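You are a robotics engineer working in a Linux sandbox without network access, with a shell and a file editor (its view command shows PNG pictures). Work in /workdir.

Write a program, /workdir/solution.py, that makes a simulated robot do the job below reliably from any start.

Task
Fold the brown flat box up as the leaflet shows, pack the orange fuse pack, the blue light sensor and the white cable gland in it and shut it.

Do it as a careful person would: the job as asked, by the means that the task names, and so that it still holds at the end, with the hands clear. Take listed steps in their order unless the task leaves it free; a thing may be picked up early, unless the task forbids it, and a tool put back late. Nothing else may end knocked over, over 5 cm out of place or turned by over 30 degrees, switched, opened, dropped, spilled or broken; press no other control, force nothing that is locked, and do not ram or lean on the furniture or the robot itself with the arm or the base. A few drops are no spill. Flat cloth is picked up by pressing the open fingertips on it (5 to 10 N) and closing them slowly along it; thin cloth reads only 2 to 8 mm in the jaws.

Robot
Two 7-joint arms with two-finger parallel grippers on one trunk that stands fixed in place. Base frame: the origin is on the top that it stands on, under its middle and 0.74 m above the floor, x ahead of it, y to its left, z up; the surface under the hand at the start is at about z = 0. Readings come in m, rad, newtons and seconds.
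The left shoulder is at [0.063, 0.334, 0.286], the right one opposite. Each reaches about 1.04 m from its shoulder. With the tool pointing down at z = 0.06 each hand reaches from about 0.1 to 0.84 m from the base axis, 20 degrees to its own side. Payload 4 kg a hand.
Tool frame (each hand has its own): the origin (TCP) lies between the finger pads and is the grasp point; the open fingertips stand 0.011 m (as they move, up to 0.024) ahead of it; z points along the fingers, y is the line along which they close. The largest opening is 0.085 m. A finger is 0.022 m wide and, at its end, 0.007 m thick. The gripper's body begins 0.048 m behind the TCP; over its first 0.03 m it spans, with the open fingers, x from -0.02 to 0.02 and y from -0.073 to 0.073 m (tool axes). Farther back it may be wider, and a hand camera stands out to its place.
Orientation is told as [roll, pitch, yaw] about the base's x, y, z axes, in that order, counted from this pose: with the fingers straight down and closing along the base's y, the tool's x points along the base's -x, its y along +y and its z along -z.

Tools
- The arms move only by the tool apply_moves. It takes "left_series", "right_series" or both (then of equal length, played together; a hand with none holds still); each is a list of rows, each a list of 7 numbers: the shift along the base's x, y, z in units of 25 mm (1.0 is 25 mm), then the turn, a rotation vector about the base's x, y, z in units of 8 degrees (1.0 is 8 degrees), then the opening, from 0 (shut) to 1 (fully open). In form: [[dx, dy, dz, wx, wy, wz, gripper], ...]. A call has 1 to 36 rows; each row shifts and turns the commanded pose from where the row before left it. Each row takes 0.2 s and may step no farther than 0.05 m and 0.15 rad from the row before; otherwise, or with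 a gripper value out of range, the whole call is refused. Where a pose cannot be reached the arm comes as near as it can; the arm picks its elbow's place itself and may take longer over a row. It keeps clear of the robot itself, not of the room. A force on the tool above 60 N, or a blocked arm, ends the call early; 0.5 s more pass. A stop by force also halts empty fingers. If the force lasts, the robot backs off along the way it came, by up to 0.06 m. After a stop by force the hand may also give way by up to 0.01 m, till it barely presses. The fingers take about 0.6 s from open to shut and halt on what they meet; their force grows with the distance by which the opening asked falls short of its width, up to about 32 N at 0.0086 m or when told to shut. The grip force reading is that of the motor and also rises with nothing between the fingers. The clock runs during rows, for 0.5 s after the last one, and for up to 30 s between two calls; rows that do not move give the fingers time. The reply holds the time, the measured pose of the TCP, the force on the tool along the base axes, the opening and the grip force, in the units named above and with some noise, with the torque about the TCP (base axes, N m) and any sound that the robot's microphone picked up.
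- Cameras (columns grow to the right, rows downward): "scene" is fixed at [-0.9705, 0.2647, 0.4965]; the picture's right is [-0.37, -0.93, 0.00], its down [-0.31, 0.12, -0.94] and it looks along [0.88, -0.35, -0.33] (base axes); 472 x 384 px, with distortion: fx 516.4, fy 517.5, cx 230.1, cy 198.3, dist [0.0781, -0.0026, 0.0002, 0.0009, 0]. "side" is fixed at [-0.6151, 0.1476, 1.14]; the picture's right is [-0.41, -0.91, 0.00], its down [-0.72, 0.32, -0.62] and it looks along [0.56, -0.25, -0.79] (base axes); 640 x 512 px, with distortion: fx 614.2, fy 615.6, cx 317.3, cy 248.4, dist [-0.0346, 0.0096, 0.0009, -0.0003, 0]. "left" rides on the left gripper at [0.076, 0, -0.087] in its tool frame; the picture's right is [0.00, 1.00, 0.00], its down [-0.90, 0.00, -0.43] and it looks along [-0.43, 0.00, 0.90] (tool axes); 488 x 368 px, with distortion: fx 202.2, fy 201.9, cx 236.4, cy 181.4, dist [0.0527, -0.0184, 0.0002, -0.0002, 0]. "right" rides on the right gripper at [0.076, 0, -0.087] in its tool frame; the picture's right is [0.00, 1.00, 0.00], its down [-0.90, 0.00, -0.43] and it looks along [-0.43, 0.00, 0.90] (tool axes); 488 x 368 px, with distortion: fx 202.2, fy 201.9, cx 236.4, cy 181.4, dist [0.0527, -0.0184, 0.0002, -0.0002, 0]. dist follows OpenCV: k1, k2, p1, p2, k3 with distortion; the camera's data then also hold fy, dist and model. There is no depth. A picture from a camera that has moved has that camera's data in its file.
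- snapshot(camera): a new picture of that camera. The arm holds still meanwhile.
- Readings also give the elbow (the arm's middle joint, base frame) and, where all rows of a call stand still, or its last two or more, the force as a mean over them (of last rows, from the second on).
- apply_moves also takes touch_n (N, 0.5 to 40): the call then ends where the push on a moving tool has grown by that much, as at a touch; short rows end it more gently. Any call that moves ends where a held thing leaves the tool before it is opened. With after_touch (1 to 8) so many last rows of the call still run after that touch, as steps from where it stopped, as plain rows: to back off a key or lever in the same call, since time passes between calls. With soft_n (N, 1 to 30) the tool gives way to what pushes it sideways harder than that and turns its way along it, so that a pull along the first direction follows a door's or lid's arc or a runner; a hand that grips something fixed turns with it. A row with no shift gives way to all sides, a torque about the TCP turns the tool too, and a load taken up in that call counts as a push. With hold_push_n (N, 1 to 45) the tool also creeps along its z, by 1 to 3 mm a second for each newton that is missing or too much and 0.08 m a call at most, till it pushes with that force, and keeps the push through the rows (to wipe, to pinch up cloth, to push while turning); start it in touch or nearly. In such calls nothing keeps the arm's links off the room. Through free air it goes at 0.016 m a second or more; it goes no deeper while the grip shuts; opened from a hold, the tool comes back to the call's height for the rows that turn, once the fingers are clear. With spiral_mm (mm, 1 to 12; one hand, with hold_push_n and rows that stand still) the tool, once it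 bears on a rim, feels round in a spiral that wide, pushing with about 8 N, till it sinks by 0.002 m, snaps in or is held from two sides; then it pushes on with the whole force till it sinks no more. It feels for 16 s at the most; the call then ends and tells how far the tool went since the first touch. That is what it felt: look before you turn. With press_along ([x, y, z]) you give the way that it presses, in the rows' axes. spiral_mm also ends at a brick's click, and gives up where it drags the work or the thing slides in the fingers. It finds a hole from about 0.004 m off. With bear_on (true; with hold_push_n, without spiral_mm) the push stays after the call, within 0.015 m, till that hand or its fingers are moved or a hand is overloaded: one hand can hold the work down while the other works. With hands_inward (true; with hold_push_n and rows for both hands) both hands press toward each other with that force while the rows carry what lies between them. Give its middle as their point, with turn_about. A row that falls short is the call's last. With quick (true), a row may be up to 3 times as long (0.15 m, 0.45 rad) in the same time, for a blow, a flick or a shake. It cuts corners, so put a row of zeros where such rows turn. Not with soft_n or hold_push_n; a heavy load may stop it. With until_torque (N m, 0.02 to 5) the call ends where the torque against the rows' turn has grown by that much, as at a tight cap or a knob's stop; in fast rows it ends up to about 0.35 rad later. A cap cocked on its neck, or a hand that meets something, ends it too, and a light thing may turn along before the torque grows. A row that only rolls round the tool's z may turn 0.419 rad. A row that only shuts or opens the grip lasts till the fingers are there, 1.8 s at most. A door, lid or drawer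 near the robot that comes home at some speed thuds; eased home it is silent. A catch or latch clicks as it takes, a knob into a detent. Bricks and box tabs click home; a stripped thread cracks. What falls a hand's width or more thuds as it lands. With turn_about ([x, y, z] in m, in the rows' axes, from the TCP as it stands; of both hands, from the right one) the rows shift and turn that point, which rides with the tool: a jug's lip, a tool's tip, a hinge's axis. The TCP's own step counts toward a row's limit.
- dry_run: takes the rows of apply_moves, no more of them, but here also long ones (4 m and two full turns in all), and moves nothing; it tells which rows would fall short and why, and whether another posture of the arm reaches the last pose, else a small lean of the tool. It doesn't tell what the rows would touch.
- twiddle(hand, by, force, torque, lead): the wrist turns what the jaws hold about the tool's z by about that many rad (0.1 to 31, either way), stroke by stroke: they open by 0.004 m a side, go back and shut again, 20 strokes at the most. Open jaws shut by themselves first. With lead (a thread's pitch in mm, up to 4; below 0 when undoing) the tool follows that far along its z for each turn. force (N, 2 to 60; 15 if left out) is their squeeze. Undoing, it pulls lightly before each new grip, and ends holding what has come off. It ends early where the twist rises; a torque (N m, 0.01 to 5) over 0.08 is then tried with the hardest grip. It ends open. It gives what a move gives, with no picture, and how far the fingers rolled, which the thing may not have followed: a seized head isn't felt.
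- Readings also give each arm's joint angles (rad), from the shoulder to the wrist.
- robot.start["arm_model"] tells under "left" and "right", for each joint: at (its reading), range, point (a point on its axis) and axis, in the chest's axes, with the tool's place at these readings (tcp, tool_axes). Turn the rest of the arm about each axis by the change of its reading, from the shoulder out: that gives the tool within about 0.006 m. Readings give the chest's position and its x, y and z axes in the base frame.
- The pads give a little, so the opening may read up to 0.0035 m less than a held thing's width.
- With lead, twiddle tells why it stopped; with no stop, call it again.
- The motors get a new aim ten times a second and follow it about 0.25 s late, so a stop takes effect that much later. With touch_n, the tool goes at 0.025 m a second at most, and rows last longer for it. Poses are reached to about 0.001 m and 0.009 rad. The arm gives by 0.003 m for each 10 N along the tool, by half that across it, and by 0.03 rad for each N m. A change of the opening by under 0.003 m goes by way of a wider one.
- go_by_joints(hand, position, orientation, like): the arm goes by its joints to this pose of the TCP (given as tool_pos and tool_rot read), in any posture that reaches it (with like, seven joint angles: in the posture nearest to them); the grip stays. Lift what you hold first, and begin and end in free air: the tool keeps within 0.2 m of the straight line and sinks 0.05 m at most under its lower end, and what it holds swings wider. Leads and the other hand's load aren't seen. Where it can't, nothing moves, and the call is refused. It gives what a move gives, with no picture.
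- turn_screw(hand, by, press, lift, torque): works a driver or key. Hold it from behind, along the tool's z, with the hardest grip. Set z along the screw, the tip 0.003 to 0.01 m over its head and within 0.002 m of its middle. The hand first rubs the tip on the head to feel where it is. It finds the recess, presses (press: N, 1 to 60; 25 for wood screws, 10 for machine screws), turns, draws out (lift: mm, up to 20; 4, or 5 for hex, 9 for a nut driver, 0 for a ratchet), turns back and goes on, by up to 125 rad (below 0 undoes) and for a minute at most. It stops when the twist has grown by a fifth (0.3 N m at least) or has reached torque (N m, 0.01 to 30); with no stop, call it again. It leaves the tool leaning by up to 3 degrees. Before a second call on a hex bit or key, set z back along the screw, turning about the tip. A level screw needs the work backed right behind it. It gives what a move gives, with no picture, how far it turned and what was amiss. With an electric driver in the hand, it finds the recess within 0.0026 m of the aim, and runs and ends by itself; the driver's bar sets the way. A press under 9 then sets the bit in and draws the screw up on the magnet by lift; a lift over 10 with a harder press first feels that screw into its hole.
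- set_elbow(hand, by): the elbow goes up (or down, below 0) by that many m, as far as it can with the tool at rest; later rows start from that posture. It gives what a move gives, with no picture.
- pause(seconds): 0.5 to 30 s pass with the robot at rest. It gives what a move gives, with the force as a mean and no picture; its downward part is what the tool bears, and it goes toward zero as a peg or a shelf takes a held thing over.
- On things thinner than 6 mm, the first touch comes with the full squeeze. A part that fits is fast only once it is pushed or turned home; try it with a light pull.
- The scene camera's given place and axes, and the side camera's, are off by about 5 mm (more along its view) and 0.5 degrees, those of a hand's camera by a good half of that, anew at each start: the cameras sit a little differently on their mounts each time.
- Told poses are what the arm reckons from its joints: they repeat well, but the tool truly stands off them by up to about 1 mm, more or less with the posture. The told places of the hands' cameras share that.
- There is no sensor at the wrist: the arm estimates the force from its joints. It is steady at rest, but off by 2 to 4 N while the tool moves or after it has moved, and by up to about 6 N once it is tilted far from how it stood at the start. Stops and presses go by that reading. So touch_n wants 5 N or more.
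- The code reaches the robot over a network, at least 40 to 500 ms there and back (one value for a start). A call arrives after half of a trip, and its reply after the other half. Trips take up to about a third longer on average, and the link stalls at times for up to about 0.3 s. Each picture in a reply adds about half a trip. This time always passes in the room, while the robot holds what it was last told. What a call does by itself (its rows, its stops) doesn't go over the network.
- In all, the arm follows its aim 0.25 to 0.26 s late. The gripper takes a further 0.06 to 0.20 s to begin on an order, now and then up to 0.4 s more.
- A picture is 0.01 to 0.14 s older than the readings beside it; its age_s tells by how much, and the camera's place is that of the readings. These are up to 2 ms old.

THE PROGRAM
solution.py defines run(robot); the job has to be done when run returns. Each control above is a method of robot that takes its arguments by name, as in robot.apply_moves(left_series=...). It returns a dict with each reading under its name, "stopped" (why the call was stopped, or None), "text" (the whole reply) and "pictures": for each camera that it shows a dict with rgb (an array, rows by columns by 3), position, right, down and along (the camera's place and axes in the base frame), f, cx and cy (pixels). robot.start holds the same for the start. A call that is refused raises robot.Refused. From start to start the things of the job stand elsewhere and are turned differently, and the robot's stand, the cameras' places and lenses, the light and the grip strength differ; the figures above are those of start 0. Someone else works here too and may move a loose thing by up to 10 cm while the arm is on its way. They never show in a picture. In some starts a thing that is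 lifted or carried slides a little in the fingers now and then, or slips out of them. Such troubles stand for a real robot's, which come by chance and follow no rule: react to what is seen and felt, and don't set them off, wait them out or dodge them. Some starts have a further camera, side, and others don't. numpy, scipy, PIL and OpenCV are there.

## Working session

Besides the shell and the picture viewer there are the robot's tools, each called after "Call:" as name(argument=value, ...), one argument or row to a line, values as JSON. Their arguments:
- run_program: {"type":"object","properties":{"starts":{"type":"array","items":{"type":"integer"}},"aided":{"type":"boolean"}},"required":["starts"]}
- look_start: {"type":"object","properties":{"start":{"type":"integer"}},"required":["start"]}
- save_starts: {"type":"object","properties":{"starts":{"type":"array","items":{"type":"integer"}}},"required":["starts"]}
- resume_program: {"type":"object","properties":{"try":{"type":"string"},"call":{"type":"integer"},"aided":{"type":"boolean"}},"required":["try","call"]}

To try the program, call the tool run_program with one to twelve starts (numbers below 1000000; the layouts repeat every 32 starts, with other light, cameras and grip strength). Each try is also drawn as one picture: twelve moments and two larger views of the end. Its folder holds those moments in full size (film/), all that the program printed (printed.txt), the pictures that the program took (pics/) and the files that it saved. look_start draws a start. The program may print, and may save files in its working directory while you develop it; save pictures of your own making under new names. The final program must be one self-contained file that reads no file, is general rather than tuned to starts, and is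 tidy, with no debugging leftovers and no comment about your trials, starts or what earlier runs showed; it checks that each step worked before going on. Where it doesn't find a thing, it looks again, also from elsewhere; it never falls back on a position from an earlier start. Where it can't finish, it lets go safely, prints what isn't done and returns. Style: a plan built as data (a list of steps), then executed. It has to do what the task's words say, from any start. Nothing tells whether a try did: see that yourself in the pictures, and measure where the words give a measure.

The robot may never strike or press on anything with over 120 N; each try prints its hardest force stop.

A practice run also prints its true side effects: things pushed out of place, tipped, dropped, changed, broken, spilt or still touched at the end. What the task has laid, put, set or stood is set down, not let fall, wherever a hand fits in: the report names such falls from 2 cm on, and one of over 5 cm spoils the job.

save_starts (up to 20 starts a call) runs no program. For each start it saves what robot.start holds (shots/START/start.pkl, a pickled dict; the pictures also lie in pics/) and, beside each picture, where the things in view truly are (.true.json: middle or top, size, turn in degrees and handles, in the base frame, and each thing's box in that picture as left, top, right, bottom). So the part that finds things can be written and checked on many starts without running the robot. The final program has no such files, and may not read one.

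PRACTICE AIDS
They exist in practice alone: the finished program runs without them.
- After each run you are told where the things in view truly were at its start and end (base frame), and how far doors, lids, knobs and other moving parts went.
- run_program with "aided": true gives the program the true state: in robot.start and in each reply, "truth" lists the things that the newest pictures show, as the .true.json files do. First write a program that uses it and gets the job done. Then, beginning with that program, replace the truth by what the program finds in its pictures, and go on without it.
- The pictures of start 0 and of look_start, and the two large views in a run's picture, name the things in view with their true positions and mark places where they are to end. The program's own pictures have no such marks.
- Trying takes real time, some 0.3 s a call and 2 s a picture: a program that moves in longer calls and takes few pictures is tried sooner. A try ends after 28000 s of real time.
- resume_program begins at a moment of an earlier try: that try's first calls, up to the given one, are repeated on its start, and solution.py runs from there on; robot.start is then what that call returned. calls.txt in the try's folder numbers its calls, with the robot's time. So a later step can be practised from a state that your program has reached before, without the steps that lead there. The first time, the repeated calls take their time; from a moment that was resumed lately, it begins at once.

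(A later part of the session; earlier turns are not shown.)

```bash
cd /workdir && cat stages.py
```

```text
from mech import *
sin=lambda a:np.sin(np.radians(a)); cos=lambda a:np.cos(np.radians(a))
def sides(d):
    R={'left':Rx(lean(-Y,25),-X),'right':Rx(lean(Y,15),-X)}
    pts={'left':(11,0,0),'right':(-11,0,0)}; sg={'left':1,'right':-1}
    low={'left':7*sin(25),'right':7*sin(15)}
    P=lambda h,r,z: at(d,(sg[h]*(96.5+r),0,z+low[h]),R[h],0,pts[h])
    S=lambda tag,*rz,v=0.004: both(d,tag,{h:[P(h,*a) for a in rz] for h in R},('LS','RS'),pts,v=v)
    d.go('right',d.pose('right')[0]+[0.0,-0.2,0.05])
    for h in ('right','left'): enter(d,h,[P(h,58,8),P(h,-20,35)])
    S('down',(58,60),(58,6),v=0.04); d.snap('left',0)
    F0={h:d.force(h) for h in R}; dp=12
    S('low',(58,-2),(51.5-dp,-2),v=0.005)
    for i in range(3):
        F=np.mean([sg[h]*(d.B.T@(d.force(h)-F0[h]))[0] for h in R])
        if F>25: break
        dp=min(24,dp*27/max(F,8)); S('sq',(51.5-dp,-2))
    A=lambda th: (51.5*cos(th)-dp*cos(max(0,th-10)),51.5*sin(th)-2-11*sin(max(0,th-10)))
    S('lift',*[A(t) for t in range(5,40,5)],v=0.003)
    wait(d,2,'LS','RS')
    S('rel',(44,27),(60,30),v=0.01)
    S('again',(60,1),(44,1),v=0.008)
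    B=lambda th: (51.5*cos(th)-6,1+51.5*(sin(th)-sin(15))-max(0,th-45)/45*9)
    for h in ('left','right'):
        T=lambda tag,*rz: both(d,tag,{g:[P(g,*a) if g==h else tuple(d.cmd[g]) for a in rz] for g in R},('LS','RS'),pts,v=0.005)
        T('45',B(25),B(35),B(45)); T('90',B(60),B(75),B(90)); T('135',(-16,28),(-26,22))
    wait(d,5,'LS','RS')
    S('rel',(0,35),(25,35),(25,90),v=0.02); d.snap('side',0); d.boxframe()
def hold(d,h,p,u,F=16,tilt=30):
    u=np.array([*u,0.]);u/=np.linalg.norm(u)
    R=Rx(lean(-u,tilt),u)
    hw=[at(d,(*p,z),R) for z in (80,18,0)]
    enter(d,h,hw,0.05); d.path(h,hw[:2]); F0=d.force(h); d.path(h,hw[2:],v=0.005)
    press(d,h,(0,0,F),F0,n=3,tol=4)
def unhold(d,h):
    d.go(h,d.pose(h)[0]+[0,0,0.002],v=0.01); d.go(h,d.cmd[h][0]+[0,0,0.1])
def ear(d,h,sx,u,v,tilt,cam,out=6):
    R=rot(Y,sx*out)@Rx(lean(-v*Y,tilt),cam*X)
    key=('R' if sx>0 else 'L')+('B' if u>0 else 'F'); ks=(key,key[0]+'S')
    P=lambda ps,r=42,z=14: at(d,(sx*(97-r*sin(ps)),u*(78+r*cos(ps)),z),R)
    enter(d,h,[P(-45),P(120)])
    d.path(h,[P(-45,z=90)]); d.snap(h,0); d.path(h,[P(-45)])
    st(d,h,'45',[P(a) for a in (-20,0,25)],ks,v=0.008)
    st(d,h,'90',[P(a) for a in (45,70)],ks,v=0.008)
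    st(d,h,'135',[P(a) for a in (90,105,120,130)],ks,v=0.008); wait(d,5,*ks)
    st(d,h,'rel',[P(100),P(70),P(45),P(45,z=90)],ks,v=0.02)
def ears(d):
    d.path('left',[at(d,(60,220,130),Rx(lean(-Y,30),-X))])
    hold(d,'right',(-10,-35),(0,-1)); ear(d,'left',1,1,1,25,-1)
def ears2(d):
    unhold(d,'right')
    d.path('right',[at(d,(-100,-200,120),Rx(lean(Y,30),-Y))])
    hold(d,'left',(30,35),(0.5,1),tilt=35)
    earlean(d,'right',-1,1); ear(d,'right',-1,-1,-1,15,-1); ear(d,'right',1,-1,-1,15,-1)
    d.snap('side',0); d.snap('right',0); print(d.n,ang(d))

def two(d,A,B):
    """pose from the inner tip corners of the inner (A) and outer (B) finger in the y-z plane"""
    A=np.array([0,*A],float);B=np.array([0,*B],float);w=np.linalg.norm(A-B);y=(A-B)/w
    z=np.array([0,y[2],-y[1]])
    return at(d,(A+B)/2,Rx(z,-X),w)
def front1(d,h='right'):
    ks=('fw','wt','iw','LF','RF','LS','RS')
    R=Rx(-Z,-Y); pt=(-11,0,0)
    P=lambda y,z: at(d,(0,y,z),R,0,pt)
    enter(d,h,[P(-200,0),P(-70,80)])
    d.path(h,[P(-197,60),P(-197,6)]); d.snap(h,0)
    S=lambda tag,*yz,v=0.004: st(d,h,tag,[P(*a) for a in yz],ks,pt,v=v)
    S('low',(-197,-2),(-182,-2))
    def C(q,k=0.55,dr=0):
        a=np.cumsum([q,k*q,k*q*0.9]); L=np.array([51,6.8,48.6-dr])
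        return -81.6-L@cos(a),L@sin(a)
    for q in (6,12,18,24):
        y,z=C(q); S(f'q{q}',(y+6*cos(2*q-10),z-2-3*sin(2*q)),v=0.003)
    wait(d,3,*ks); S('rel',(y-15,z),(-200,z),v=0.01)

def earlean(d,h,sx,u):
    R=rot(Y,sx*18)@Rx(lean(u*Y,27),-u*Y)
    key=('R' if sx>0 else 'L')+('B' if u>0 else 'F'); ks=(key,key[0]+'S')
    P=lambda ps,r=52,z=16: at(d,(sx*(97-r*sin(ps)),u*(78+r*cos(ps)),z),R)
    enter(d,h,[P(-35),P(120)])
    d.path(h,[P(-35,z=90)]); d.snap(h,0); d.path(h,[P(-35)])
    st(d,h,'20',[P(a) for a in (-15,5)],ks,v=0.008)
    st(d,h,'45',[P(25,z=24)],ks,v=0.008)
    st(d,h,'90',[P(a,50,34) for a in (45,65)],ks,v=0.008)
    st(d,h,'135',[P(a,46,36) for a in (90,105,120)],ks,v=0.008); wait(d,5,*ks)
    st(d,h,'rel',[P(90,48,36),P(60,50,36),P(45,52,36),P(45,z=90)],ks,v=0.02)

def BT(d,y,z,tau,w,cam=-1):
    """outer finger's inner tip corner at (y,z), hand leaning outward by tau, opening w"""
    c=np.array([0,y+w/2*cos(tau),z+w/2*sin(tau)])
    return at(d,c,Rx(lean(Y,tau),cam*X),w)
def AB(d,A,B,cam=-1):
    e=np.subtract(A,B); return BT(d,*B,np.degrees(np.arctan2(e[1],e[0])),np.hypot(*e),cam)
KF=('fw','wt','iw','LF','RF','LS','RS')
def front2(d,h='right'):
    pt=(-11,0,0)
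    P=lambda y,z,t=0: at(d,(0,y,z),Rx(lean(Y,t),-Y),0,pt)
    S=lambda tag,*yz,v=0.004: st(d,h,tag,[P(*a) for a in yz],KF,pt,v=v)
    S('more',(-152,68)); S('more',(-140,75)); S('more',(-128,78)); wait(d,4,*KF)
    S('rel',(-150,72),(-200,72),v=0.01); d.snap('side',0)
    S('tilt',(-200,30,45),(-190,17,45),v=0.02)
    S('in',(-145,17,45),v=0.008)
    C=lambda a,r: (-81.6-r*cos(a),1.5+r*sin(a),45)
    S('25',C(17,59),C(27,57)); S('45',C(36,55),C(47,52)); S('70',C(60,48),C(72,45)); S('92',C(82,43),C(92,42))
    wait(d,5,*KF); d.snap('side',0)
    S('rel',C(70,45),(-160,45,45),(-190,90,35),v=0.01)
def front3(d,h='right',cam=-1):
    S=lambda tag,*w,v=0.006: st(d,h,tag,w,KF,v=v)
    T=lambda *a: BT(d,*a,cam)
    enter(d,h,[T(-170,36,35,35),T(-84,45,35,35),T(-83,17,0,10)],0.06)
    d.path(h,[T(-170,36,35,35)]); d.snap(h,0); d.snap('side',0)
    S('in',T(-140,37,35,35))
    S('in',T(-120,40,35,35))
    S('over',T(-100,43,35,35))
    S('over',T(-84,45,35,35)); d.snap('side',0); d.snap('left',0)
    A=lambda ph,r=35: (-74.8+r*sin(ph)-1.5*cos(ph),52.5+r*cos(ph)+1.5*sin(ph))
    S('90',AB(d,A(90),(-84,35),cam))
    S('112',AB(d,A(112),(-84,29),cam)); d.snap('side',0); d.snap('left',0)
    S('135',AB(d,A(135),(-84,22),cam))
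    S('160',AB(d,A(160),(-84,18),cam))
    S('180',AB(d,A(180),(-83,17.5),cam))
    S('pinch',T(-80,17.5,0,3)); wait(d,2,*KF); d.snap('side',0); d.snap('left',0)
    S('rel',T(-92,17.5,0,28),T(-92,80,0,28),v=0.02); d.snap('side',0); d.snap('right',0)
def K(fw,ph,r,k=None):
    """outer face of the inner wall, r from its hinge"""
    a=np.array([fw,fw+min(90,ph*(0.6 if ph<120 else 0.6-0.1*(ph-120)/60)),fw+ph]); L=np.array([51,6.8,r])
    return -81.6-L@cos(a)-1.5*sin(a[2]),1.5+L@sin(a)-1.5*cos(a[2])
def front2b(d,h='right'):
    pt=(-11,0,0)
    P=lambda y,z,t=0: at(d,(0,y,z),Rx(lean(Y,t),-Y),0,pt)
    S=lambda tag,*yz,v=0.004: st(d,h,tag,[P(*a) for a in yz],KF,pt,v=v)
    S('in',(*K(10,25,22),45),v=0.008)
    for a in ((25,28,45),(40,32,40),(55,37,32),(70,42,24),(82,46,17),(92,50,10)): S(str(a),(*K(*a[:2],22),a[2]))
    wait(d,5,*KF); d.snap('side',0)
    S('rel',(*K(70,40,24),10),(*K(45,20,28),10),(-190,110,10),v=0.01)
def front3b(d,h='right',cam=-1,r=38):
    S=lambda tag,*w,v=0.006: st(d,h,tag,w,KF,v=v)
    T=lambda *a: BT(d,*a,cam)
    O=lambda A,t=42,w=45: T(A[0]-(w+7)*cos(t),A[1]-(w+7)*sin(t),t,w)
    enter(d,h,[O((-150,80)),O(K(88,60,r)),T(-83,17,0,10)],0.06)
    d.path(h,[O((-150,80))]); d.snap(h,0); d.snap('side',0)
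    for a in ((55,28),(75,40),(88,60)): S(str(a),O(K(*a,r)))
    d.snap('side',0); d.snap('left',0)
    for ph,zb in ((90,35),(112,29),(135,22),(150,19),(165,17),(180,15)):
        S(str(ph),AB(d,K(90,ph,r),(-84,zb),cam))
        if ph==112: d.snap('side',0); d.snap('left',0)
    S('pinch',T(-80,15,0,3)); wait(d,2,*KF); d.snap('side',0); d.snap('left',0)
    S('rel',T(-92,15,0,28),T(-92,80,0,28),v=0.02); d.snap('side',0); d.snap('right',0)
def front3c(d,h='right',cam=-1,r=35,f=84):
    S=lambda tag,*w,v=0.006: st(d,h,tag,w,KF,v=v)
    T=lambda *a: BT(d,*a,cam)
    O=lambda A,t=42,w=45: T(A[0]-(w+7)*cos(t),A[1]-(w+7)*sin(t),t,w)
    Bf=lambda f,rb: (-81.6-rb*cos(f)-1.5,1.5+rb*sin(f))
    for a in ((55,28),(68,42),(78,62)): S(str(a),O(K(*a,r)))
    F0=d.force(h)
    for f_,ph,rb in ((f,80,42),(f,95,38),(f,110,33),(f+1,125,28),(f+2,140,23),(f+4,160,19),(90,180,17)):
        S(str(ph),AB(d,K(f_,ph,r),Bf(f_,rb),cam))
        if np.linalg.norm(d.force(h)-F0)>32: d.snap('side',0); return
    S('pinch',T(-80,17,0,3)); wait(d,2,*KF); d.snap('side',0); d.snap('left',0)
    S('rel',T(-92,17,0,28),T(-92,80,0,28),v=0.02); d.snap('side',0); d.snap('right',0)
def curl(d,h='right',r=33):
    pt=(-11,0,0)
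    P=lambda y,z,t=0: at(d,(0,y,z),Rx(lean(Y,t),-Y),0,pt)
    S=lambda tag,*yz,v=0.004: st(d,h,tag,[P(*a) for a in yz],KF,pt,v=v)
    S('in',(*K(10,25,r),45),v=0.008)
    for a in ((25,45,35),(35,70,20),(38,100,5),(36,120,0),(32,138,0)): S(str(a),(*K(*a[:2],r),a[2]))
    wait(d,5,*KF); d.snap('side',0)
    S('rel',(*K(32,100,r),0),(*K(25,70,r+5),0),(-175,85,0),(-180,110,0),v=0.01)
def front4(d,h='right',cam=-1,r=40,f=86):
    S=lambda tag,*w,v=0.006: st(d,h,tag,w,KF,v=v)
    T=lambda *a: BT(d,*a,cam)
    Bf=lambda f,rb: (-81.6-rb*cos(f)-1.5*sin(f),1.5+rb*sin(f)-1.5*cos(f))
    enter(d,h,[T(-170,6,35,85),T(-84,45,35,50),T(-83,17,0,10)],0.08)
    d.path(h,[T(-170,30,35,85)]); d.snap(h,0); d.snap('side',0)
    S('low',T(-160,7,35,85),T(-130,7,35,85))
    for a in (25,40,55,70,80,f): S(str(a),T(*Bf(a,44),35,85))
    d.snap('side',0); d.snap(h,0)
    F0=d.force(h)
    for f_,ph,rb in ((f,70,44),(f,85,42),(f,100,38),(f,112,33),(f,125,28),(f+1,140,23),(f+2,160,19),(90,180,17)):
        S(str(ph),AB(d,K(f_,ph,r),Bf(f_,rb),cam))
        if np.linalg.norm(d.force(h)-F0)>32: d.snap('side',0); return
    S('pinch',T(-80,17,0,3)); wait(d,2,*KF); d.snap('side',0); d.snap('left',0)
    S('rel',T(-92,17,0,28),T(-92,80,0,28),v=0.02); d.snap('side',0); d.snap('right',0)
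def roll(d,h='right',cam=-1,r=40,f=88,give=4):
    S=lambda tag,*w,v=0.006: st(d,h,tag,w,KF,v=v)
    T=lambda *a: BT(d,*a,cam)
    Bf=lambda f,rb: (-81.6-rb*cos(f)-1.5*sin(f)+give,1.5+rb*sin(f)-1.5*cos(f))
    F0=d.force(h)
    for f_,ph,rb in ((f,66,44),(f,80,42),(f,92,39),(f,105,35),(f,118,31),(f,130,27),(f,145,22),(f,160,19),(90,175,17)):
        S(str(ph),AB(d,K(f_,ph,r),Bf(f_,rb),cam))
        if np.linalg.norm(d.force(h)-F0)>40: d.snap('side',0); return
    S('pinch',T(-78,16,0,0)); wait(d,2,*KF); print(d.last['right_gripper_width']); d.snap('side',0)
    S('rel',T(-92,16,0,28),T(-92,80,0,28),v=0.02); d.snap('side',0); d.snap('right',0)
def roll2(d,h='right',cam=-1,r=42,f=90,give=4):
    def S(tag,*w,v=0.006): st(d,h,tag,w,KF,v=v); print('      w',d.last[h+'_gripper_width'],d.last[h+'_grip_force'],d.last[h+'_joint angles'][3])
    T=lambda *a: BT(d,*a,cam)
    F0=d.force(h)
    for ph,zb in ((62,46),(80,42),(95,38),(110,32),(125,24),(140,16)):
        S(str(ph),AB(d,K(f,ph,r),(-83+give,zb),cam))
        if np.linalg.norm(d.force(h)-F0)>40: d.snap('side',0); return
    S('down',T(-81,7,0,36))
    for w in (28,20,12,0): S(f'pinch{w}',T(-81+(2 if w==0 else 0),7,0,w))
    wait(d,2,*KF); d.snap('side',0)
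    S('rel',T(-92,7,0,28));S('up',T(-92,80,0,28),v=0.02); d.snap('side',0); d.snap('right',0)
def wings(d,y=200,top=135,hold=5):
    R={'left':Rx(lean(-Y,20),-X),'right':Rx(lean(Y,25),-X)}
    pts={'left':(11,0,0),'right':(-11,0,0)}; sg={'left':1,'right':-1}
    low={'left':7*sin(20),'right':7*sin(25)}; L=43.8; ks=('LW','RW','lid','bw')
    P=lambda h,r,z: at(d,(sg[h]*(92.2+r),y,z+low[h]),R[h],0,pts[h])
    S=lambda tag,*rz,v=0.004: both(d,tag,{h:[P(h,*a) for a in rz] for h in R},ks,pts,v=v)
    for h in ('right','left'): enter(d,h,[P(h,L+7,8),P(h,-20,35)])
    S('down',(L+7,60),(L+7,6),v=0.04); d.snap('left',0); d.snap('side',0)
    F0={h:d.force(h) for h in R}; dp=10
    S('low',(L+7,-2),(L-dp,-2),v=0.005)
    for i in range(3):
        F=np.mean([sg[h]*(d.B.T@(d.force(h)-F0[h]))[0] for h in R])
        if F>23: break
        dp=min(24,dp*25/max(F,8)); S('sq',(L-dp,-2))
    A=lambda th: (L*cos(th)-dp*cos(max(0,th-10)),L*sin(th)-2-11*sin(max(0,th-10)))
    S('lift',*[A(t) for t in range(5,25,5)],v=0.003)
    S('lift',*[A(t) for t in range(25,45,5)],v=0.003)
    wait(d,2,*ks)
    S('rel',(L-8,27),(L+9,30),v=0.01)
    S('again',(L+9,1),(L-6,1),v=0.008)
    B=lambda th: (L*cos(th)-6,1+L*(sin(th)-sin(15))-max(0,th-45)/45*8)
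    for h in ('left','right'):
        T=lambda tag,*rz: both(d,tag,{g:[P(g,*a) if g==h else tuple(d.cmd[g]) for a in rz] for g in R},ks,pts,v=0.005)
        T('45',B(25),B(35),B(45)); T('90',B(60),B(75),B(90)); T('120',(-14,23)); T('135',(-22,18)); T('150',(-28,13))
    wait(d,hold,*ks)
    S('rel',(0,30),(25,30),(25,90),v=0.02); d.snap('side',0); d.boxframe()
KL=('LW','RW','flap','lid','bw')
def wings2(d,y=215,top=140,hold=5):
    R={'left':Rx(lean(-Y,20),-X),'right':Rx(lean(Y,25),-X)}
    pts={'left':(11,0,0),'right':(-11,0,0)}; sg={'left':1,'right':-1}
    low={'left':7*sin(20),'right':7*sin(25)}; L=43.8; ks=KL
    P=lambda h,r,z: at(d,(sg[h]*(92.2+r),y,z+low[h]),R[h],0,pts[h])
    S=lambda tag,*rz,v=0.004: both(d,tag,{h:[P(h,*a) for a in rz] for h in R},ks,pts,v=v)
    S('again',(L+9,1),(L-6,1),v=0.008)
    B=lambda th: (L*cos(th)-6,1+L*(sin(th)-sin(15))-max(0,th-45)/45*8)
    C=lambda th,r=30: (r*cos(th)-3,r*sin(th)+1)
    for h in ('left','right'):
        T=lambda tag,*rz,v=0.005: both(d,tag,{g:[P(g,*a) if g==h else tuple(d.cmd[g]) for a in rz] for g in R},ks,pts,v=v)
        T('45',B(25),B(35),B(45)); T('90',B(60),B(75),B(90)); T('top',C(115),C(top)); wait(d,hold,*ks)
        T('rel',C(115),C(90),(14,28),v=0.01)
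        if h=='left': T('stop',(14,2),(-3,2),v=0.01)
    S('rel',(25,30),(25,90),v=0.02); d.snap('side',0); d.boxframe()
def flap(d,top=165):
    L=43.8; ks=KL; h='left'
    R=Rx(lean(-X,10),-X)@rot(Z,0)
    G=lambda z,w: at(d,(0,-78,z),Rx(-Z,-X),w)
    d.path('right',[at(d,(-110,60,120),Rx(lean(Y,15),-X)),G(100,35),G(25,35)]); d.path('right',[G(24,0)]); d.path('right',[G(20,0)])
    R=Rx(-Z,Y); pt=(-11,0,0)
    P=lambda r,z: at(d,(0,285.2+r,z),R,0,pt)
    enter(d,h,[P(L+7,8),P(-30,20)],0.12)
    S=lambda tag,*rz,v=0.004: st(d,h,tag,[P(*a) for a in rz],ks,pt,v=v)
    S('down',(L+7,60),(L+7,6),v=0.04); d.snap('left',0); d.snap('side',0)
    F0=d.force(h); dp=12
    S('low',(L+7,-2),(L-dp,-2),v=0.005)
    for i in range(3):
        F=(d.B.T@(d.force(h)-F0))[1]
        if F>21: break
        dp=min(34,dp*24/max(F,8)); S('sq',(L-dp,-2))
    A=lambda th: (L*cos(th)-dp*cos(max(0,th-10)),L*sin(th)-2-11*sin(max(0,th-10)))
    S('lift',*[A(t) for t in range(5,25,5)],v=0.003)
    S('lift',*[A(t) for t in range(25,45,5)],v=0.003)
    wait(d,2,*ks)
    S('rel',(L-8,27),(L+9,30),v=0.01)
    S('again',(L+9,1),(L-8,1),v=0.008)
    B=lambda th: (L*cos(th)-8,1+L*(sin(th)-sin(15))-max(0,th-45)/45*8)
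    C=lambda th,r=30: (r*cos(th)-3,r*sin(th)+1)
    S('45',B(25),B(35),B(45)); S('90',B(60),B(75),B(90)); S('140',C(115),C(140)); S('top',(-36,12),(-38,7)); wait(d,5,*ks)
    S('rel',C(140),C(115),C(90),(14,28),v=0.01); d.snap('side',0); d.snap('left',0)
def CH(b,l,r=153,off=1.5):
    """outer face of the lid, r from its hinge"""
    return 81.6+51*cos(b)+r*cos(b+l)+off*sin(b+l),1.5+51*sin(b)+r*sin(b+l)-off*cos(b+l)
def raise1(d,h='left'):
    ks=KL+('LB','RB'); pt=(-11,0,0)
    P=lambda y,z,t=0: at(d,(0,y,z),Rx(lean(-Y,t),Y),0,pt)
    S=lambda tag,*yz,v=0.006: st(d,h,tag,[P(*a) for a in yz],ks,pt,v=v)
    S('low',(295,-2),(276,-2))
    E=lambda a: (CH(a,a)[0]-11,CH(a,a)[1]-5)
    S('5',E(2),E(5)); S('10',E(8),E(11)); S('18',E(15),E(19))
    d.snap('side',0)
    S('under',(*CH(25,20,125),25),(*CH(30,25,90),35),v=0.01)
    S('50',(*CH(50,15,50),35),v=0.01); S('70',(*CH(70,8,20),35),v=0.01); S('90',(*CH(85,3,-3),35),(*CH(96,0,-5),35),v=0.01)
    wait(d,5,*ks); d.snap('side',0)
    S('rel',(*CH(60,0,0),35),(*CH(40,0,10),35),v=0.01); d.snap('side',0); print(ang(d))
def trayroll(d,h='right',top=92,shift=60):
    ks=KL+('LB','RB')
    d.go('left',d.cmd['left'][0]+[0,0,0.05]); d.path('left',[at(d,(250,500,330),Rx(-Z,Y))])
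    G=lambda z,w: at(d,(0,-78,z),Rx(-Z,-X),w)
    d.path(h,[G(22,25)]); d.snap('side',0); d.boxframe(); d.path(h,[G(22,25),G(14,25)]); d.path(h,[G(14,0)])
    p0,R0_,_=d.cmd[h]; c=d.W([0,0.0816,0.0015]); ax=d.B@X
    def P(th,dz=0):
        Q=rot(ax,-th); return c+Q@(p0-c)+d.B@np.array([shift*min(1,th/40),-140*min(1,th/40),dz])/1000,Q@R0_,0.
    for a in ((5,10,15),(20,30),(40,50),(60,70),(80,top)):
        st(d,h,f'roll{a[-1]}',[P(t,-2) for t in a],ks,v=0.02); print('    ',d.last[h+'_gripper_width'],d.last[h+'_torque'],d.last[h+'_joint angles'])
    wait(d,5,*ks); d.snap('side',0)
    st(d,h,'back',[P(t,1) for t in (80,60,40,30,20,10,0)],ks,v=0.03); d.snap('side',0); print(ang(d))

def close1(d,h='left'):
    ks=KL+('LB','RB'); pt=(-11,0,0)
    P=lambda y,z,t=0: at(d,(0,y,z),Rx(lean(-Y,t),Y),0,pt)
    S=lambda tag,*yz,v=0.008: st(d,h,tag,[P(*a) for a in yz],ks,pt,v=v)
    enter(d,h,[P(330,110,35),P(200,110,35),P(20,120,20)],0.1)
    S('down',(330,110,35),(230,100,35),v=0.04)
    S('70',(*CH(60,0,60),35),(*CH(70,0,60),35)); S('85',(*CH(80,5,60),35)); S('95',(*CH(90,10,60),35)); S('110',(*CH(90,22,60),35))
    d.snap('side',0)
def close2(d,h='left'):
    ks=KL+('LB','RB')
    P=lambda y,z,t=0,x=30: at(d,(x,y,z),rot(Y,28)@Rx(lean(-Y,t),X),0)
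    S=lambda tag,*yz,v=0.012: st(d,h,tag,[P(*a) for a in yz],ks,v=v)
    C=lambda a,r: (81.6+r*cos(a),r*sin(a))
    enter(d,h,[P(300,100,35),P(200,110,35),P(20,120,0)],0.1)
    S('down',(300,100,35),(255,105,35),v=0.04)
    S('45',(*C(40,192),35),(*C(48,190),35)); S('60',(*C(60,185),30)); S('75',(*C(75,175),25)); S('90',(*C(90,165),15)); S('100',(*C(100,160),5)); 
    d.snap('side',0)
    S('108',(*C(108,155),0))
    G=lambda z,w: at(d,(0,-78,z),Rx(-Z,-X),w)
    d.path('right',[G(15,25)]); st(d,'right','away',[G(60,25),at(d,(-30,-160,90),Rx(-Z,-X),25)],ks)
    for a,r in ((116,150),(124,146),(132,142),(140,138),(146,136),(152,134),(157,132)): S(str(a),(*C(a,r),0))
    d.snap('side',0); d.snap('right',0)
    S('up',(*C(157,132),0),(*C(140,140),0),(*C(120,180),0)); wait(d,3,*ks); d.snap('side',0); print(ang(d))
def close3(d,h='left'):
    ks=KL+('LB','RB')
    G=lambda z,w: at(d,(0,-78,z),Rx(-Z,-X),w)
    d.go('right',d.cmd['right'][0]+d.B@[0,0.09,0]); d.snap('side',0); d.boxframe()
    P=lambda y,z,t=0,x=0: at(d,(x,y,z),rot(Y,28)@Rx(lean(-Y,t),X),0)
    S=lambda tag,*yz,v=0.012: st(d,h,tag,[P(*a) for a in yz],ks,v=v)
    C=lambda a,r: (81.6+r*cos(a),r*sin(a))
    enter(d,h,[P(290,100,25),P(200,110,25),P(20,120,25)],0.1)
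    S('down',(290,100,25),(255,105,25),v=0.04)
    S('90',(*C(40,192),25),(*C(48,190),25),(*C(60,185),25),(*C(75,180),25),(*C(90,175),25)); S('100',(*C(100,172),25)); 
    S('108',(*C(108,168),25)); d.snap('side',0)
    d.path('right',[G(15,25)]); st(d,'right','away',[G(60,25),at(d,(-30,-200,90),Rx(-Z,-X),25)],ks)
    for a,r in ((116,163),(124,157),(132,151),(140,144),(146,139),(152,134),(157,130)): S(str(a),(*C(a,r),25))
    d.snap('side',0); d.snap('right',0)
    S('up',(*C(157,132),25),(*C(140,140),25),(*C(120,180),25)); wait(d,3,*ks); d.snap('side',0); print(ang(d))
def close4(d,h='left'):
    ks=KL+('LB','RB')
    G=lambda z,w: at(d,(0,-78,z),Rx(-Z,-X),w)
    P=lambda y,z,t=0,x=0: at(d,(x,y,z),rot(Y,28)@Rx(lean(-Y,t),X),0)
    S=lambda tag,*yz,v=0.012: st(d,h,tag,[P(*a) for a in yz],ks,v=v)
    C=lambda a,r: (81.6+r*cos(a),r*sin(a))
    Q=lambda y,z: at(d,(0,y,z),Rx(lean(Y,25),-Y),85,(-11,0,0))
    d.path('right',[G(15,25)]); st(d,'right','stop',[G(75,25),Q(-110,80),Q(-100,38),Q(-84,38)],ks)
    S('90',(*C(40,192),25),(*C(48,190),25),(*C(60,185),25),(*C(75,180),25),(*C(90,175),25)); S('100',(*C(100,172),25)); 
    S('108',(*C(108,168),25))
    for a,r in ((116,163),(124,157),(132,151),(140,144),(146,139),(152,134),(157,130)): 
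        S(str(a),(*C(a,r),25))
        if a==140: d.snap('right',0)
    d.snap('side',0); d.snap('right',0); wait(d,3,*ks)
    S('up',(*C(155,132),25));S('up',(*C(140,140),25),(*C(120,180),25)); wait(d,3,*ks); d.snap('right',0); print(ang(d))
def wings3(d,y=215,hold=4):
    R={'left':Rx(lean(-Y,20),-X),'right':Rx(lean(Y,25),-X)}
    pts={'left':(11,0,0),'right':(-11,0,0)}; sg={'left':1,'right':-1}
    low={'left':7*sin(20),'right':7*sin(25)}; L=43.8; ks=KL
    P=lambda h,r,z: at(d,(sg[h]*(92.2+r),y,z+low[h]),R[h],0,pts[h])
    S=lambda tag,*rz,v=0.004: both(d,tag,{h:[P(h,*a) for a in rz] for h in R},ks,pts,v=v)
    S('again',(L+9,1),(L-6,1),v=0.008)
    B=lambda th: (L*cos(th)-6,1+L*(sin(th)-sin(15))-max(0,th-45)/45*8)
    C=lambda th,r=30: (r*cos(th)-3,r*sin(th)+1)
    for h in ('left','right'):
        T=lambda tag,*rz,v=0.005: both(d,tag,{g:[P(g,*a) if g==h else tuple(d.cmd[g]) for a in rz] for g in R},ks,pts,v=v)
        T('top',B(25),B(35),B(45),B(60),B(75),B(90),C(115),C(140),(-35,9),v=0.007); wait(d,hold,*ks)
        T('rel',C(140),C(115),C(90),(14,28),v=0.01)
        if h=='left': T('stop',(14,2),(-3,2),v=0.01)
    S('rel',(25,30),(25,90),v=0.02); d.snap('side',0); d.boxframe()
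def flap2(d):
    L=43.8; ks=KL; h='left'
    R=Rx(-Z,Y); pt=(-11,0,0)
    P=lambda r,z: at(d,(0,285.2+r,z),R,0,pt)
    enter(d,h,[P(L+7,8),P(-30,20)],0.12)
    hold(d,'right',(0,195),(0,-1),F=30,tilt=30)
    S=lambda tag,*rz,v=0.004: st(d,h,tag,[P(*a) for a in rz],ks,pt,v=v)
    S('down',(L+7,60),(L+7,6),v=0.04); d.snap('left',0); d.boxframe()
    F0=d.force(h); dp=10
    S('low',(L+7,-2),(L-dp,-2),v=0.005)
    for i in range(3):
        F=(d.B.T@(d.force(h)-F0))[1]
        if F>15: break
        dp=min(30,dp*18/max(F,8)); S('sq',(L-dp,-2))
    A=lambda th: (L*cos(th)-dp*cos(max(0,th-10)),L*sin(th)-2-11*sin(max(0,th-10)))
    S('lift',*[A(t) for t in range(5,25,5)],v=0.003)
    S('lift',*[A(t) for t in range(25,45,5)],v=0.003)
    wait(d,2,*ks)
    S('rel',(L-8,27),(L+9,30),v=0.01)
    S('again',(L+9,1),(L-8,1),v=0.008)
    B=lambda th: (L*cos(th)-8,1+L*(sin(th)-sin(15))-max(0,th-45)/45*8)
    C=lambda th,r=30: (r*cos(th)-3,r*sin(th)+1)
    S('45',B(25),B(35),B(45)); S('90',B(60),B(75),B(90)); S('140',C(115),C(140)); S('top',(-36,12),(-38,6)); wait(d,5,*ks)
    S('rel',C(140),C(115),C(90),(14,28),v=0.01); unhold(d,'right'); d.snap('side',0); d.boxframe()
    d.path('right',[at(d,(0,-78,100),Rx(lean(Y,15),-Y)),at(d,(0,-78,100),Rx(-Z,-X),25)])
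def close5(d,h='left'):
    ks=KL+('LB','RB')
    G=lambda z,w: at(d,(0,-78,z),Rx(-Z,-X),w)
    d.go('right',d.cmd['right'][0]+d.B@[0,0.09,0]); d.snap('side',0); d.boxframe()
    P=lambda y,z,t=0,x=0: at(d,(x,y,z),rot(Y,28)@Rx(lean(-Y,t),X),0)
    S=lambda tag,*yz,v=0.012: st(d,h,tag,[P(*a) for a in yz],ks,v=v)
    C=lambda a,r: (81.6+r*cos(a),r*sin(a))
    enter(d,h,[P(290,100,25),P(200,110,25),P(20,120,25)],0.1)
    S('down',(290,100,25),(255,105,25),v=0.04)
    Q=lambda y,z: at(d,(0,y,z),Rx(lean(Y,25),-Y),85,(-11,0,0))
    d.path('right',[G(15,25)]); st(d,'right','stop',[G(75,25),Q(-110,80),Q(-100,38),Q(-84,38)],ks)
    S('90',(*C(40,192),25),(*C(48,190),25),(*C(60,185),25),(*C(75,180),25),(*C(90,175),25)); S('108',(*C(100,172),25),(*C(108,168),25))
    F0=d.force(h)
    for a,r in ((116,163),(120,160),(124,157),(132,151),(140,144),(146,139),(152,134),(157,130)): 
        S(str(a),(*C(a,r),25))
        if np.linalg.norm(d.force(h)-F0)>15: break
    d.snap('side',0); d.snap('right',0); wait(d,3,*ks)
    S('up',(*C(a-2,r+2),25));S('up',(*C(a-12,r+10),25),(*C(110,180),25)); wait(d,3,*ks); d.snap('right',0); print(ang(d))
def longhold(d,h='left'):
    ks=KL
    P=lambda y,z,t=25,x=0: at(d,(x,y,z),rot(Y,28)@Rx(lean(-Y,t),X),0)
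    S=lambda tag,*yz,v=0.012: st(d,h,tag,[P(*a) for a in yz],ks,v=v)
    S('press',(-38,38),v=0.004)
    for i in range(3): wait(d,30,*ks)
    S('up',(-38,58));S('up',(-30,90),(20,170),(150,230)); wait(d,3,*ks); wait(d,20,*ks)
def flap3(d,top=115):
    L=43.8; ks=KL; h='left'
    R=Rx(-Z,Y); pt=(-11,0,0)
    P=lambda r,z: at(d,(0,285.2+r,z),R,0,pt)
    S=lambda tag,*rz,v=0.004: st(d,h,tag,[P(*a) for a in rz],ks,pt,v=v)
    B=lambda th: (L*cos(th)-8,1+L*(sin(th)-sin(15))-max(0,th-45)/45*8)
    C=lambda th,r=30: (r*cos(th)-3,r*sin(th)+1)
    S('top',B(25),B(35),B(45),B(60),B(75),B(90),C(top)); wait(d,4,*ks)
    S('rel',C(90),(14,28),(30,28),v=0.01); unhold(d,'right'); d.snap('side',0); d.boxframe()
    d.path('right',[at(d,(0,-78,100),Rx(lean(Y,15),-Y)),at(d,(0,-78,100),Rx(-Z,-X),25)])
def close6(d,h='left'):
    ks=KL
    G=lambda z,w: at(d,(0,-78,z),Rx(-Z,-X),w)
    d.go('right',d.cmd['right'][0]+d.B@[0,0.09,0]); d.snap('side',0); d.boxframe()
    P=lambda y,z,t=25,x=0: at(d,(x,y,z),rot(Y,28)@Rx(lean(-Y,t),X),0)
    S=lambda tag,*yz,v=0.012: st(d,h,tag,[P(*a) for a in yz],ks,v=v)
    C=lambda a,r: (81.6+r*cos(a),r*sin(a))
    enter(d,h,[P(290,100,25),P(200,110,25),P(20,120,25)],0.1)
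    S('down',(290,100,25),(255,105,25),v=0.04)
    Q=lambda y,z: at(d,(0,y,z),Rx(lean(Y,30),-Y),85,(-11,0,0))
    d.path('right',[G(15,25)]); st(d,'right','stop',[G(75,25),Q(-110,80),Q(-100,38),Q(-84,38)],ks)
    S('45',C(40,192),C(48,190),C(60,185),C(75,180),C(90,175),C(100,172),C(108,168),C(116,163),C(120,160))
    S('62',C(124,157),C(132,151)); tuck(d)
def tuck(d,h='left'):
    ks=KL
    P=lambda y,z,t=25,x=0: at(d,(x,y,z),rot(Y,28)@Rx(lean(-Y,t),X),0)
    S=lambda tag,*yz,v=0.008: st(d,h,tag,[P(*a) for a in yz],ks,v=v)
    Q=lambda y,z: at(d,(0,y,z),Rx(lean(Y,30),-Y),85,(-11,0,0))
    T=lambda tag,*yz,v=0.008: st(d,'right',tag,[Q(*a) for a in yz],ks,(-11,0,0),v=v)
    T('guide',(-95,45),(-95,67),(-62,67)); d.snap('right',0)
    S('68',(-24,101)); S('73',(-28,91)); S('78',(-31,81)); d.snap('right',0)
    T('out',(-100,70)); S('84',(-35,70)); S('92',(-38,50)); wait(d,3,*ks)
    S('up',(-38,60)); S('up',(-30,100)); T('away',(-140,110)); wait(d,3,*ks); d.snap('right',0); d.snap('side',0); wait(d,20,*ks); print(ang(d))
def tuck2(d,h='left'):
    ks=KL
    P=lambda y,z,t=25,x=0: at(d,(x,y,z),rot(Y,28)@Rx(lean(-Y,t),X),0)
    S=lambda tag,*yz,v=0.008: st(d,h,tag,[P(*a) for a in yz],ks,v=v)
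    Q=lambda y,z: at(d,(0,y,z),Rx(lean(Y,40),-Y),85,(-11,0,0))
    T=lambda tag,*yz,v=0.008: st(d,'right',tag,[Q(*a) for a in yz],ks,(-11,0,0),v=v)
    T('back',(-125,50),(-125,110),v=0.02); S('69',(-24,99)); d.snap('right',0)
    T('touch',(-88,100),(-76,90)); T('in',(-68,80)); T('in',(-60,75)); d.snap('right',0)
    S('73',(-28,90)); S('78',(-31,81)); d.snap('right',0)
    T('out',(-100,80)); S('84',(-35,70)); S('92',(-38,50)); wait(d,3,*ks)
    S('up',(-38,60)); S('up',(-30,100)); T('away',(-140,110)); wait(d,3,*ks); d.snap('right',0); d.snap('side',0); wait(d,20,*ks); print(ang(d))
def FR(d,F,Rr):
    e=np.subtract(F,Rr); w=np.hypot(*e); t=np.degrees(np.arctan2(e[1],-e[0]))
    return at(d,(0,*(np.add(F,Rr)/2)),Rx(lean(-Y,t),X),w)
def LP(g,r): return (81.6-r*cos(g)+1.5*sin(g),52.5+r*sin(g)+1.5*cos(g))
def tuck3(d,h='left'):
    ks=KL
    S=lambda tag,*w,v=0.008: st(d,h,tag,w,ks,v=v)
    Q=lambda y,z: at(d,(0,y,z),Rx(lean(Y,40),-Y),85,(-11,0,0))
    T=lambda tag,*yz,v=0.008: st(d,'right',tag,[Q(*a) for a in yz],ks,(-11,0,0),v=v)
    F=LP(30,110); S('open',FR(d,F,np.add(F,(4,-3))),FR(d,F,np.add(F,(57,-40))))
    F=LP(30,62); S('slide',FR(d,F,np.add(F,(62,-42)))); S('back',FR(d,F,(84,38)))
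    T('back',(-125,50),(-125,110),v=0.02); S('69',FR(d,LP(22,62),(84,36))); d.snap('right',0); d.snap('side',0)
    T('touch',(-88,100),(-76,90)); T('in',(-68,80)); T('in',(-58,75)); d.snap('right',0)
    S('73',FR(d,LP(16,62),(84,34))); S('78',FR(d,LP(10,62),(84,32))); d.snap('right',0)
    T('out',(-100,80)); S('84',FR(d,LP(4,62),(84,30))); S('92',FR(d,LP(-6,62),(84,28))); wait(d,3,*ks)
    S('up',FR(d,LP(3,62),(88,32))); S('up',FR(d,LP(40,62),(110,70))); T('away',(-140,110)); wait(d,3,*ks); d.snap('right',0); d.snap('side',0); wait(d,20,*ks); print(ang(d))
```

```bash
cd /workdir && cat dev.py && cat mech.py && cat solution.py
```

```text
import numpy as np, time, os, pickle, json, cv2
from scipy.spatial.transform import Rotation as Rot
np.set_printoptions(precision=4,suppress=True,linewidth=160)
import builtins
_log=None
def print(*a,**k):
    global _log
    if "/runs/" not in os.getcwd(): return builtins.print(*a,**k)
    if _log is None: _log=open("log.txt","w")
    builtins.print(*a,**k,file=_log,flush=True)
R0=np.diag([-1.,1,-1])
def Rof(rpy): return Rot.from_euler('xyz',rpy).as_matrix()@R0
def rot(ax,deg):
    ax=np.array(ax,float); return Rot.from_rotvec(ax/np.linalg.norm(ax)*np.radians(deg)).as_matrix()
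X,Y,Z=np.eye(3)
def tip(w): return 0.011+np.sqrt(0.0575**2-(0.037-(0.085-w)/2)**2)-0.044
def frame(z,y):
    z=np.array(z,float);z/=np.linalg.norm(z);y=np.array(y,float);y=y-z*(y@z);y/=np.linalg.norm(y)
    return np.array([np.cross(y,z),y,z]).T
class D:
    def __init__(s,robot):
        s.r=robot; s.last=robot.start; s.T={}; s.n=0
        s.cmd={h:[*s.pose(h),min(0.085,s.last[h+'_gripper_width'])] for h in('left','right')}
        s.note(robot.start)
    def note(s,r):
        t=r.get('truth') or []
        if isinstance(t,dict): t=t.get('things',t)
        for x in t: s.T[x['name'].replace('brown flat box','').strip() or 'box']=x
        s.seen=[x['name'].replace('brown flat box','').strip() or 'box' for x in t]
    def pose(s,h): return np.array(s.last[h+'_tool_pos']),Rof(s.last[h+'_tool_rot'])
    def force(s,h): return np.array(s.last[h+'_wrist_force'])
    def boxframe(s):
        b=s.T['box']; s.o=np.array([*b['centre'][:2],0.]); s.B=rot(Z,b['yaw'])
    def W(s,p): return s.o+s.B@np.array(p,float)
    def L(s,p): return s.B.T@(np.array(p)-s.o)
    def rows(s,h,way,v=0.045,w=0.14):
        p,R,g=s.cmd[h]; out=[]
        for q,Q,gg in way:
            gg=g if gg is None else gg
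            d=np.array(q)-p; r=Rot.from_matrix(Q@R.T).as_rotvec()
            n=int(max(1,np.ceil(np.linalg.norm(d)/v),np.ceil(np.linalg.norm(r)/w)))
            for i in range(n): out.append([*map(float,d/n/0.025),*map(float,np.degrees(r)/n/8),float(np.clip((g+(gg-g)*(i+1)/n)/0.085,0,1))])
            p,R,g=np.array(q,float),Q,gg
        return out,[p,R,g]
    def path(s,h,way,v=0.045,w=0.14,tag='',**k):
        rows,end=s.rows(h,way,v,w)
        for i in range(0,len(rows),36):
            s.last=s.r.apply_moves(**{h+'_series':rows[i:i+36]},**k); s.n+=1; s.note(s.last)
            odd=[l for l in s.last['text'].split('\n') if not l.startswith(('left_','right_','chest','clock')) and 'joints allow' not in l]
            if s.last['stopped'] or odd: print('   !!',s.last['stopped'],odd)
            if s.last['stopped'] or any('reach' in l for l in odd):
                end=[*s.pose(h),end[2]]
                if s.last['stopped']:
                    for g in s.cmd: s.cmd[g][:2]=s.pose(g)
                if 'left the tool' in (s.last['stopped'] or '') and len(way)==1:
                    s.cmd[h]=end; return s.path(h,way,v,w,tag,**k)
                break
        s.cmd[h]=end; s.show(h,tag)
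        return s.last
    def show(s,h,tag=''):
        p,R=s.pose(h)
        print(f"#{s.n} t{s.last['clock']} {tag} {h[0]} p",s.L(p),'err',np.round(1000*s.B.T@(p-s.cmd[h][0]),1),'F',np.round(s.B.T@s.force(h),1),'w',s.last[h+'_gripper_width'],s.last[h+'_grip_force'])
    def go(s,h,p,R=None,g=None,**k): return s.path(h,[(p,s.cmd[h][1] if R is None else R,g)],**k)
    def joints(s,h,p,R,like=None):
        k={} if like is None else {'like':[float(x) for x in like]}
        s.last=s.r.go_by_joints(hand=h,position=[float(x) for x in p],orientation=[float(x) for x in Rot.from_matrix(R@R0).as_euler('xyz')],**k); s.n+=1
        s.cmd[h]=[np.array(p),R,s.cmd[h][2]]; s.show(h,'joints'); print('    q',s.last[h+'_joint angles'])
    def snap(s,c,ang=True):
        r=s.r.snapshot(camera=c); s.n+=1; s.note(r)
        if ang: s.angles()
        return r['pictures'][c]
    def angles(s):
        b=s.T['box']
        print('     box',np.round(1000*s.L(b['centre'])),b['yaw'],b['tilt'],{k:s.T[k]['now'] for k in s.seen if 'now' in s.T[k]})
def pinch(d,hinge,u,a,az,phi,w,sgn=1):
    """A's inner tip corner at hinge+a*u, height az; phi>0 raises B (outer finger). mm, deg"""
    u=np.array(u,float); c,s_=np.cos(np.radians(phi)),np.sin(np.radians(phi))
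    y=u*c+Z*s_; z=-Z*c+u*s_; w=w/1000
    p=np.array(hinge,float)/1000+u*a/1000+Z*az/1000+y*w/2-z*tip(w)
    return d.W(p),d.B@frame(z,y*sgn),w
def corner(d,p,z,y,w=0.,at=(0,0)):
    """pose putting tool point (at_x, at_y, tip) [mm] at box point p [mm]"""
    R=d.B@frame(z,y); return d.W(np.array(p,float)/1000)-R@[at[0]/1000,at[1]/1000,tip(w/1000)],R,w/1000
def lean(u,deg): return np.array(u,float)*np.sin(np.radians(deg))-Z*np.cos(np.radians(deg))
def variant(): return int(os.getcwd().split('start')[-1].split('_')[0])//32
import kin
def enter(d,h,way,up=0.1):
    """go by joints to above the first pose of way in the posture that suits the whole way"""
    p,R,g=way[0]; first=(p+Z*up,R,g)
    sc,m,psi,q=kin.best(h,[first]+list(way),np.array(d.last[h+'_joint angles']))
    print('   enter',h,'margin',round(m,2),'psi',psi,np.round(q,2))
    d.joints(h,first[0],R,q)
from dev import *
def Rx(z,x):
    z=np.array(z,float);z/=np.linalg.norm(z);x=np.array(x,float);x=x-z*(x@z);x/=np.linalg.norm(x)
    return np.array([x,np.cross(z,x),z]).T
def at(d,p,R,w=0.,pt=(0,0,0)):
    """tool point pt (mm, from the tip centre) at box point p"""
    R=d.B@R; return d.W(np.array(p,float)/1000)-R@(np.array(pt)/1000+[0,0,tip(w/1000)]),R,w/1000
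def tipat(d,h,pt=(0,0,0)):
    p,R=d.pose(h); return np.round(1000*d.L(p+R@(np.array(pt)/1000+[0,0,tip(d.last[h+'_gripper_width'])])),1)
SHORT={'left side':'LS','right side':'RS','left front ear':'LF','right front ear':'RF','left back ear':'LB','right back ear':'RB','front wall':'fw','wall top':'wt','inner wall':'iw','back wall':'bw','lid':'lid','lid flap':'flap','left lid wing':'LW','right lid wing':'RW'}
def ang(d,*ks):
    b=d.T['box']
    return ' '.join(f"{v}={d.T[k]['now']}"+('' if k in d.seen else '?') for k,v in SHORT.items() if k in d.T and (v in ks or not ks))+f" box {np.round(1000*d.L(b['centre']))} {b['yaw']} {b['tilt']}"
def quiet(d):
    d.show=lambda *a,**k:None
def st(d,h,tag,way,ks=(),pt=(0,0,0),**k):
    d.path(h,list(way),**k)
    o='left' if h=='right' else 'right'
    print(f"#{d.n} {tag} tip",tipat(d,h,pt),'e',np.round(1000*d.B.T@(d.pose(h)[0]-d.cmd[h][0]),1),'F',np.round(d.B.T@d.force(h),1),'o',np.round(d.B.T@d.force(o)),ang(d,*ks))
def press(d,h,F,F0,axes=(1,1,1),n=4,c=0.5,tol=2,lim=14):
    """bring the force on the tool (box axes) to F"""
    for i in range(n):
        e=(np.array(F,float)-d.B.T@(d.force(h)-F0))*axes
        if np.abs(e).max()<tol: break
        step=-e*c; step*=min(1,lim/np.linalg.norm(step))
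        d.go(h,d.cmd[h][0]+d.B@step/1000,v=0.004)
        print('     press',h,tipat(d,h),np.round(d.B.T@(d.force(h)-F0),1))
def cmdtip(d,h,pt=(0,0,0)):
    p,R,w=d.cmd[h]; return 1000*d.L(p+R@(np.array(pt)/1000+[0,0,tip(w)]))
import glob
def keep(d):
    os.makedirs('st',exist_ok=True); pickle.dump((d.cmd,d.T,d.o,d.B,d.last),open(f'st/{d.n}.pkl','wb'))
def start(robot,tr=None,n=None):
    d=D(robot); quiet(d)
    if tr:
        d.cmd,T,d.o,d.B,d.last=pickle.load(open(glob.glob(f'/workdir/runs/{tr}*/st/{n}.pkl')[0],'rb')); d.T={**T,**d.T}; d.n=n
    else: d.boxframe()
    d.show=lambda *a,**k: keep(d)
    return d
def both(d,tag,ways,ks=(),pts=None,v=0.004,w=0.12,**k):
    rows={h:[] for h in ways}
    for i in range(len(next(iter(ways.values())))):
        n=max(len(d.rows(h,[ways[h][i]],v,w)[0]) for h in ways)
        for h in ways:
            p,R,g=d.cmd[h]; q,Q,gg=ways[h][i]; gg=g if gg is None else gg
            r=Rot.from_matrix(Q@R.T).as_rotvec()
            rows[h]+=[[*map(float,(q-p)/n/0.025),*map(float,np.degrees(r)/n/8),float(np.clip((g+(gg-g)*(j+1)/n)/0.085,0,1))] for j in range(n)]
            d.cmd[h]=[np.array(q),Q,gg]
    for i in range(0,len(rows[h]),36):
        d.last=d.r.apply_moves(**{h+'_series':rows[h][i:i+36] for h in ways},**k); d.n+=1; d.note(d.last)
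        odd=[l for l in d.last['text'].split('\n') if not l.startswith(('left_','right_','chest','clock')) and 'joints allow' not in l]
        if d.last['stopped'] or odd: print('   !!',d.last['stopped'],odd)
        if d.last['stopped']:
            for h in ways: d.cmd[h][:2]=d.pose(h)
            break
    keep(d)
    print(f"#{d.n} {tag}",*[f"{h[0]} {tipat(d,h,(pts or {}).get(h,(0,0,0)))} e{np.round(1000*d.B.T@(d.pose(h)[0]-d.cmd[h][0]))} F{np.round(d.B.T@d.force(h))}" for h in ways],ang(d,*ks))
def wait(d,t,*ks):
    d.last=d.r.pause(seconds=t); d.n+=1; d.note(d.last); keep(d); print(f'#{d.n} wait {t}',ang(d,*ks))
import sys; sys.path.insert(0,'/workdir')
from stages import *
class Log:
    def __init__(s,r): s.r=r; s.start=r.start; s.Refused=r.Refused; s.rec=[]
    def __getattr__(s,n):
        def f(**k):
            o=getattr(s.r,n)(**k); s.rec.append((n,k,{a:b for a,b in o.items() if a not in('pictures','truth')})); pickle.dump(s.rec,open('rec.pkl','wb')); return o
        return f
def run(robot):
    robot=Log(robot); d=start(robot); h='right'; t0=time.time()
    R=Rx(lean(Y,10),-Y)
    d.path(h,[at(d,(0,-20,150),R)]); d.snap(h,0); d.path(h,[at(d,(0,-20,8),R)])
    def box(): b=d.T['box']; return np.r_[1000*d.L(b['centre'])[:2],b['yaw']]
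    for F,v in ((4,0.01),(10,0.01),(25,0.01),(10,0.003),(10,0.03)):
        for sg in (1,-1):
            d.go(h,d.cmd[h][0],hold_push_n=F); d.cmd[h][0]=d.pose(h)[0] if 0 else d.cmd[h][0]
            b0=box(); p0=tipat(d,h); d.go(h,d.cmd[h][0]+d.B@[0,sg*0.04,0],v=v,hold_push_n=F)
            print(F,v,'finger',tipat(d,h)-p0,'z',tipat(d,h)[2],'box',box()-b0,d.B.T@d.force(h),d.last['clock'])
    print(d.last['text'])
    d.go(h,d.pose(h)[0]+[0,0,0.05]); print('after lift',tipat(d,h),d.cmd[h][0]-d.pose(h)[0]); d.cmd[h][0]=d.pose(h)[0]
    R=Rx(-Z,-Y)
    d.path(h,[at(d,(0,-30,30),R,85),at(d,(0,-30,6),R,85)])
    d.go(h,d.cmd[h][0],hold_push_n=8)
    for sg in (1,-1):
        b0=box(); p0=tipat(d,h); d.go(h,d.cmd[h][0]+d.B@[0,sg*0.04,0],v=0.01,hold_push_n=8); print('open',tipat(d,h)-p0,box()-b0,d.force(h))
    for sg in (1,-1):
        b0=box(); d.go(h,d.cmd[h][0],rot(Z,sg*30)@d.cmd[h][1],w=0.07,hold_push_n=8); print('twist',box()-b0,d.force(h))
    d.go(h,d.pose(h)[0]+[0,0,0.1]); d.cmd[h][0]=d.pose(h)[0]
    d.path(h,[at(d,(-50,-200,150),Rx(lean(Y,20),-Y),0)])
    g='left'; u=np.array([.5,1,0]);u/=np.linalg.norm(u); R=Rx(lean(-u,35),u)
    hw=[at(d,(30,35,z),R) for z in (80,8)]
    enter(d,g,hw,0.1); d.path(g,hw); F0=d.force(g)
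    d.go(g,d.cmd[g][0],hold_push_n=27,bear_on=True,press_along=[0,0,-1]); print(d.last['text']); print('bear',tipat(d,g),d.force(g)-F0,F0)
    d.go(h,d.cmd[h][0]+[0,0,-0.05]); print('other moved',tipat(d,g),d.force(g)-F0)
    d.go(h,d.cmd[h][0]+[0,0,-0.11],touch_n=6); print(d.last['stopped'],'other touched',tipat(d,g),d.force(g)-F0)
    d.go(h,d.cmd[h][0]+[0,0,0.05]); print('other up',tipat(d,g),d.force(g)-F0)
    wait(d,3); print('paused',tipat(d,g),d.force(g)-F0)
    p=d.pose(g)[0]; d.cmd[g][0]=p; d.go(g,p+[0,0,0.05]); print('lift',d.pose(g)[0]-p)
    print('wall',time.time()-t0,d.last['clock'])
```

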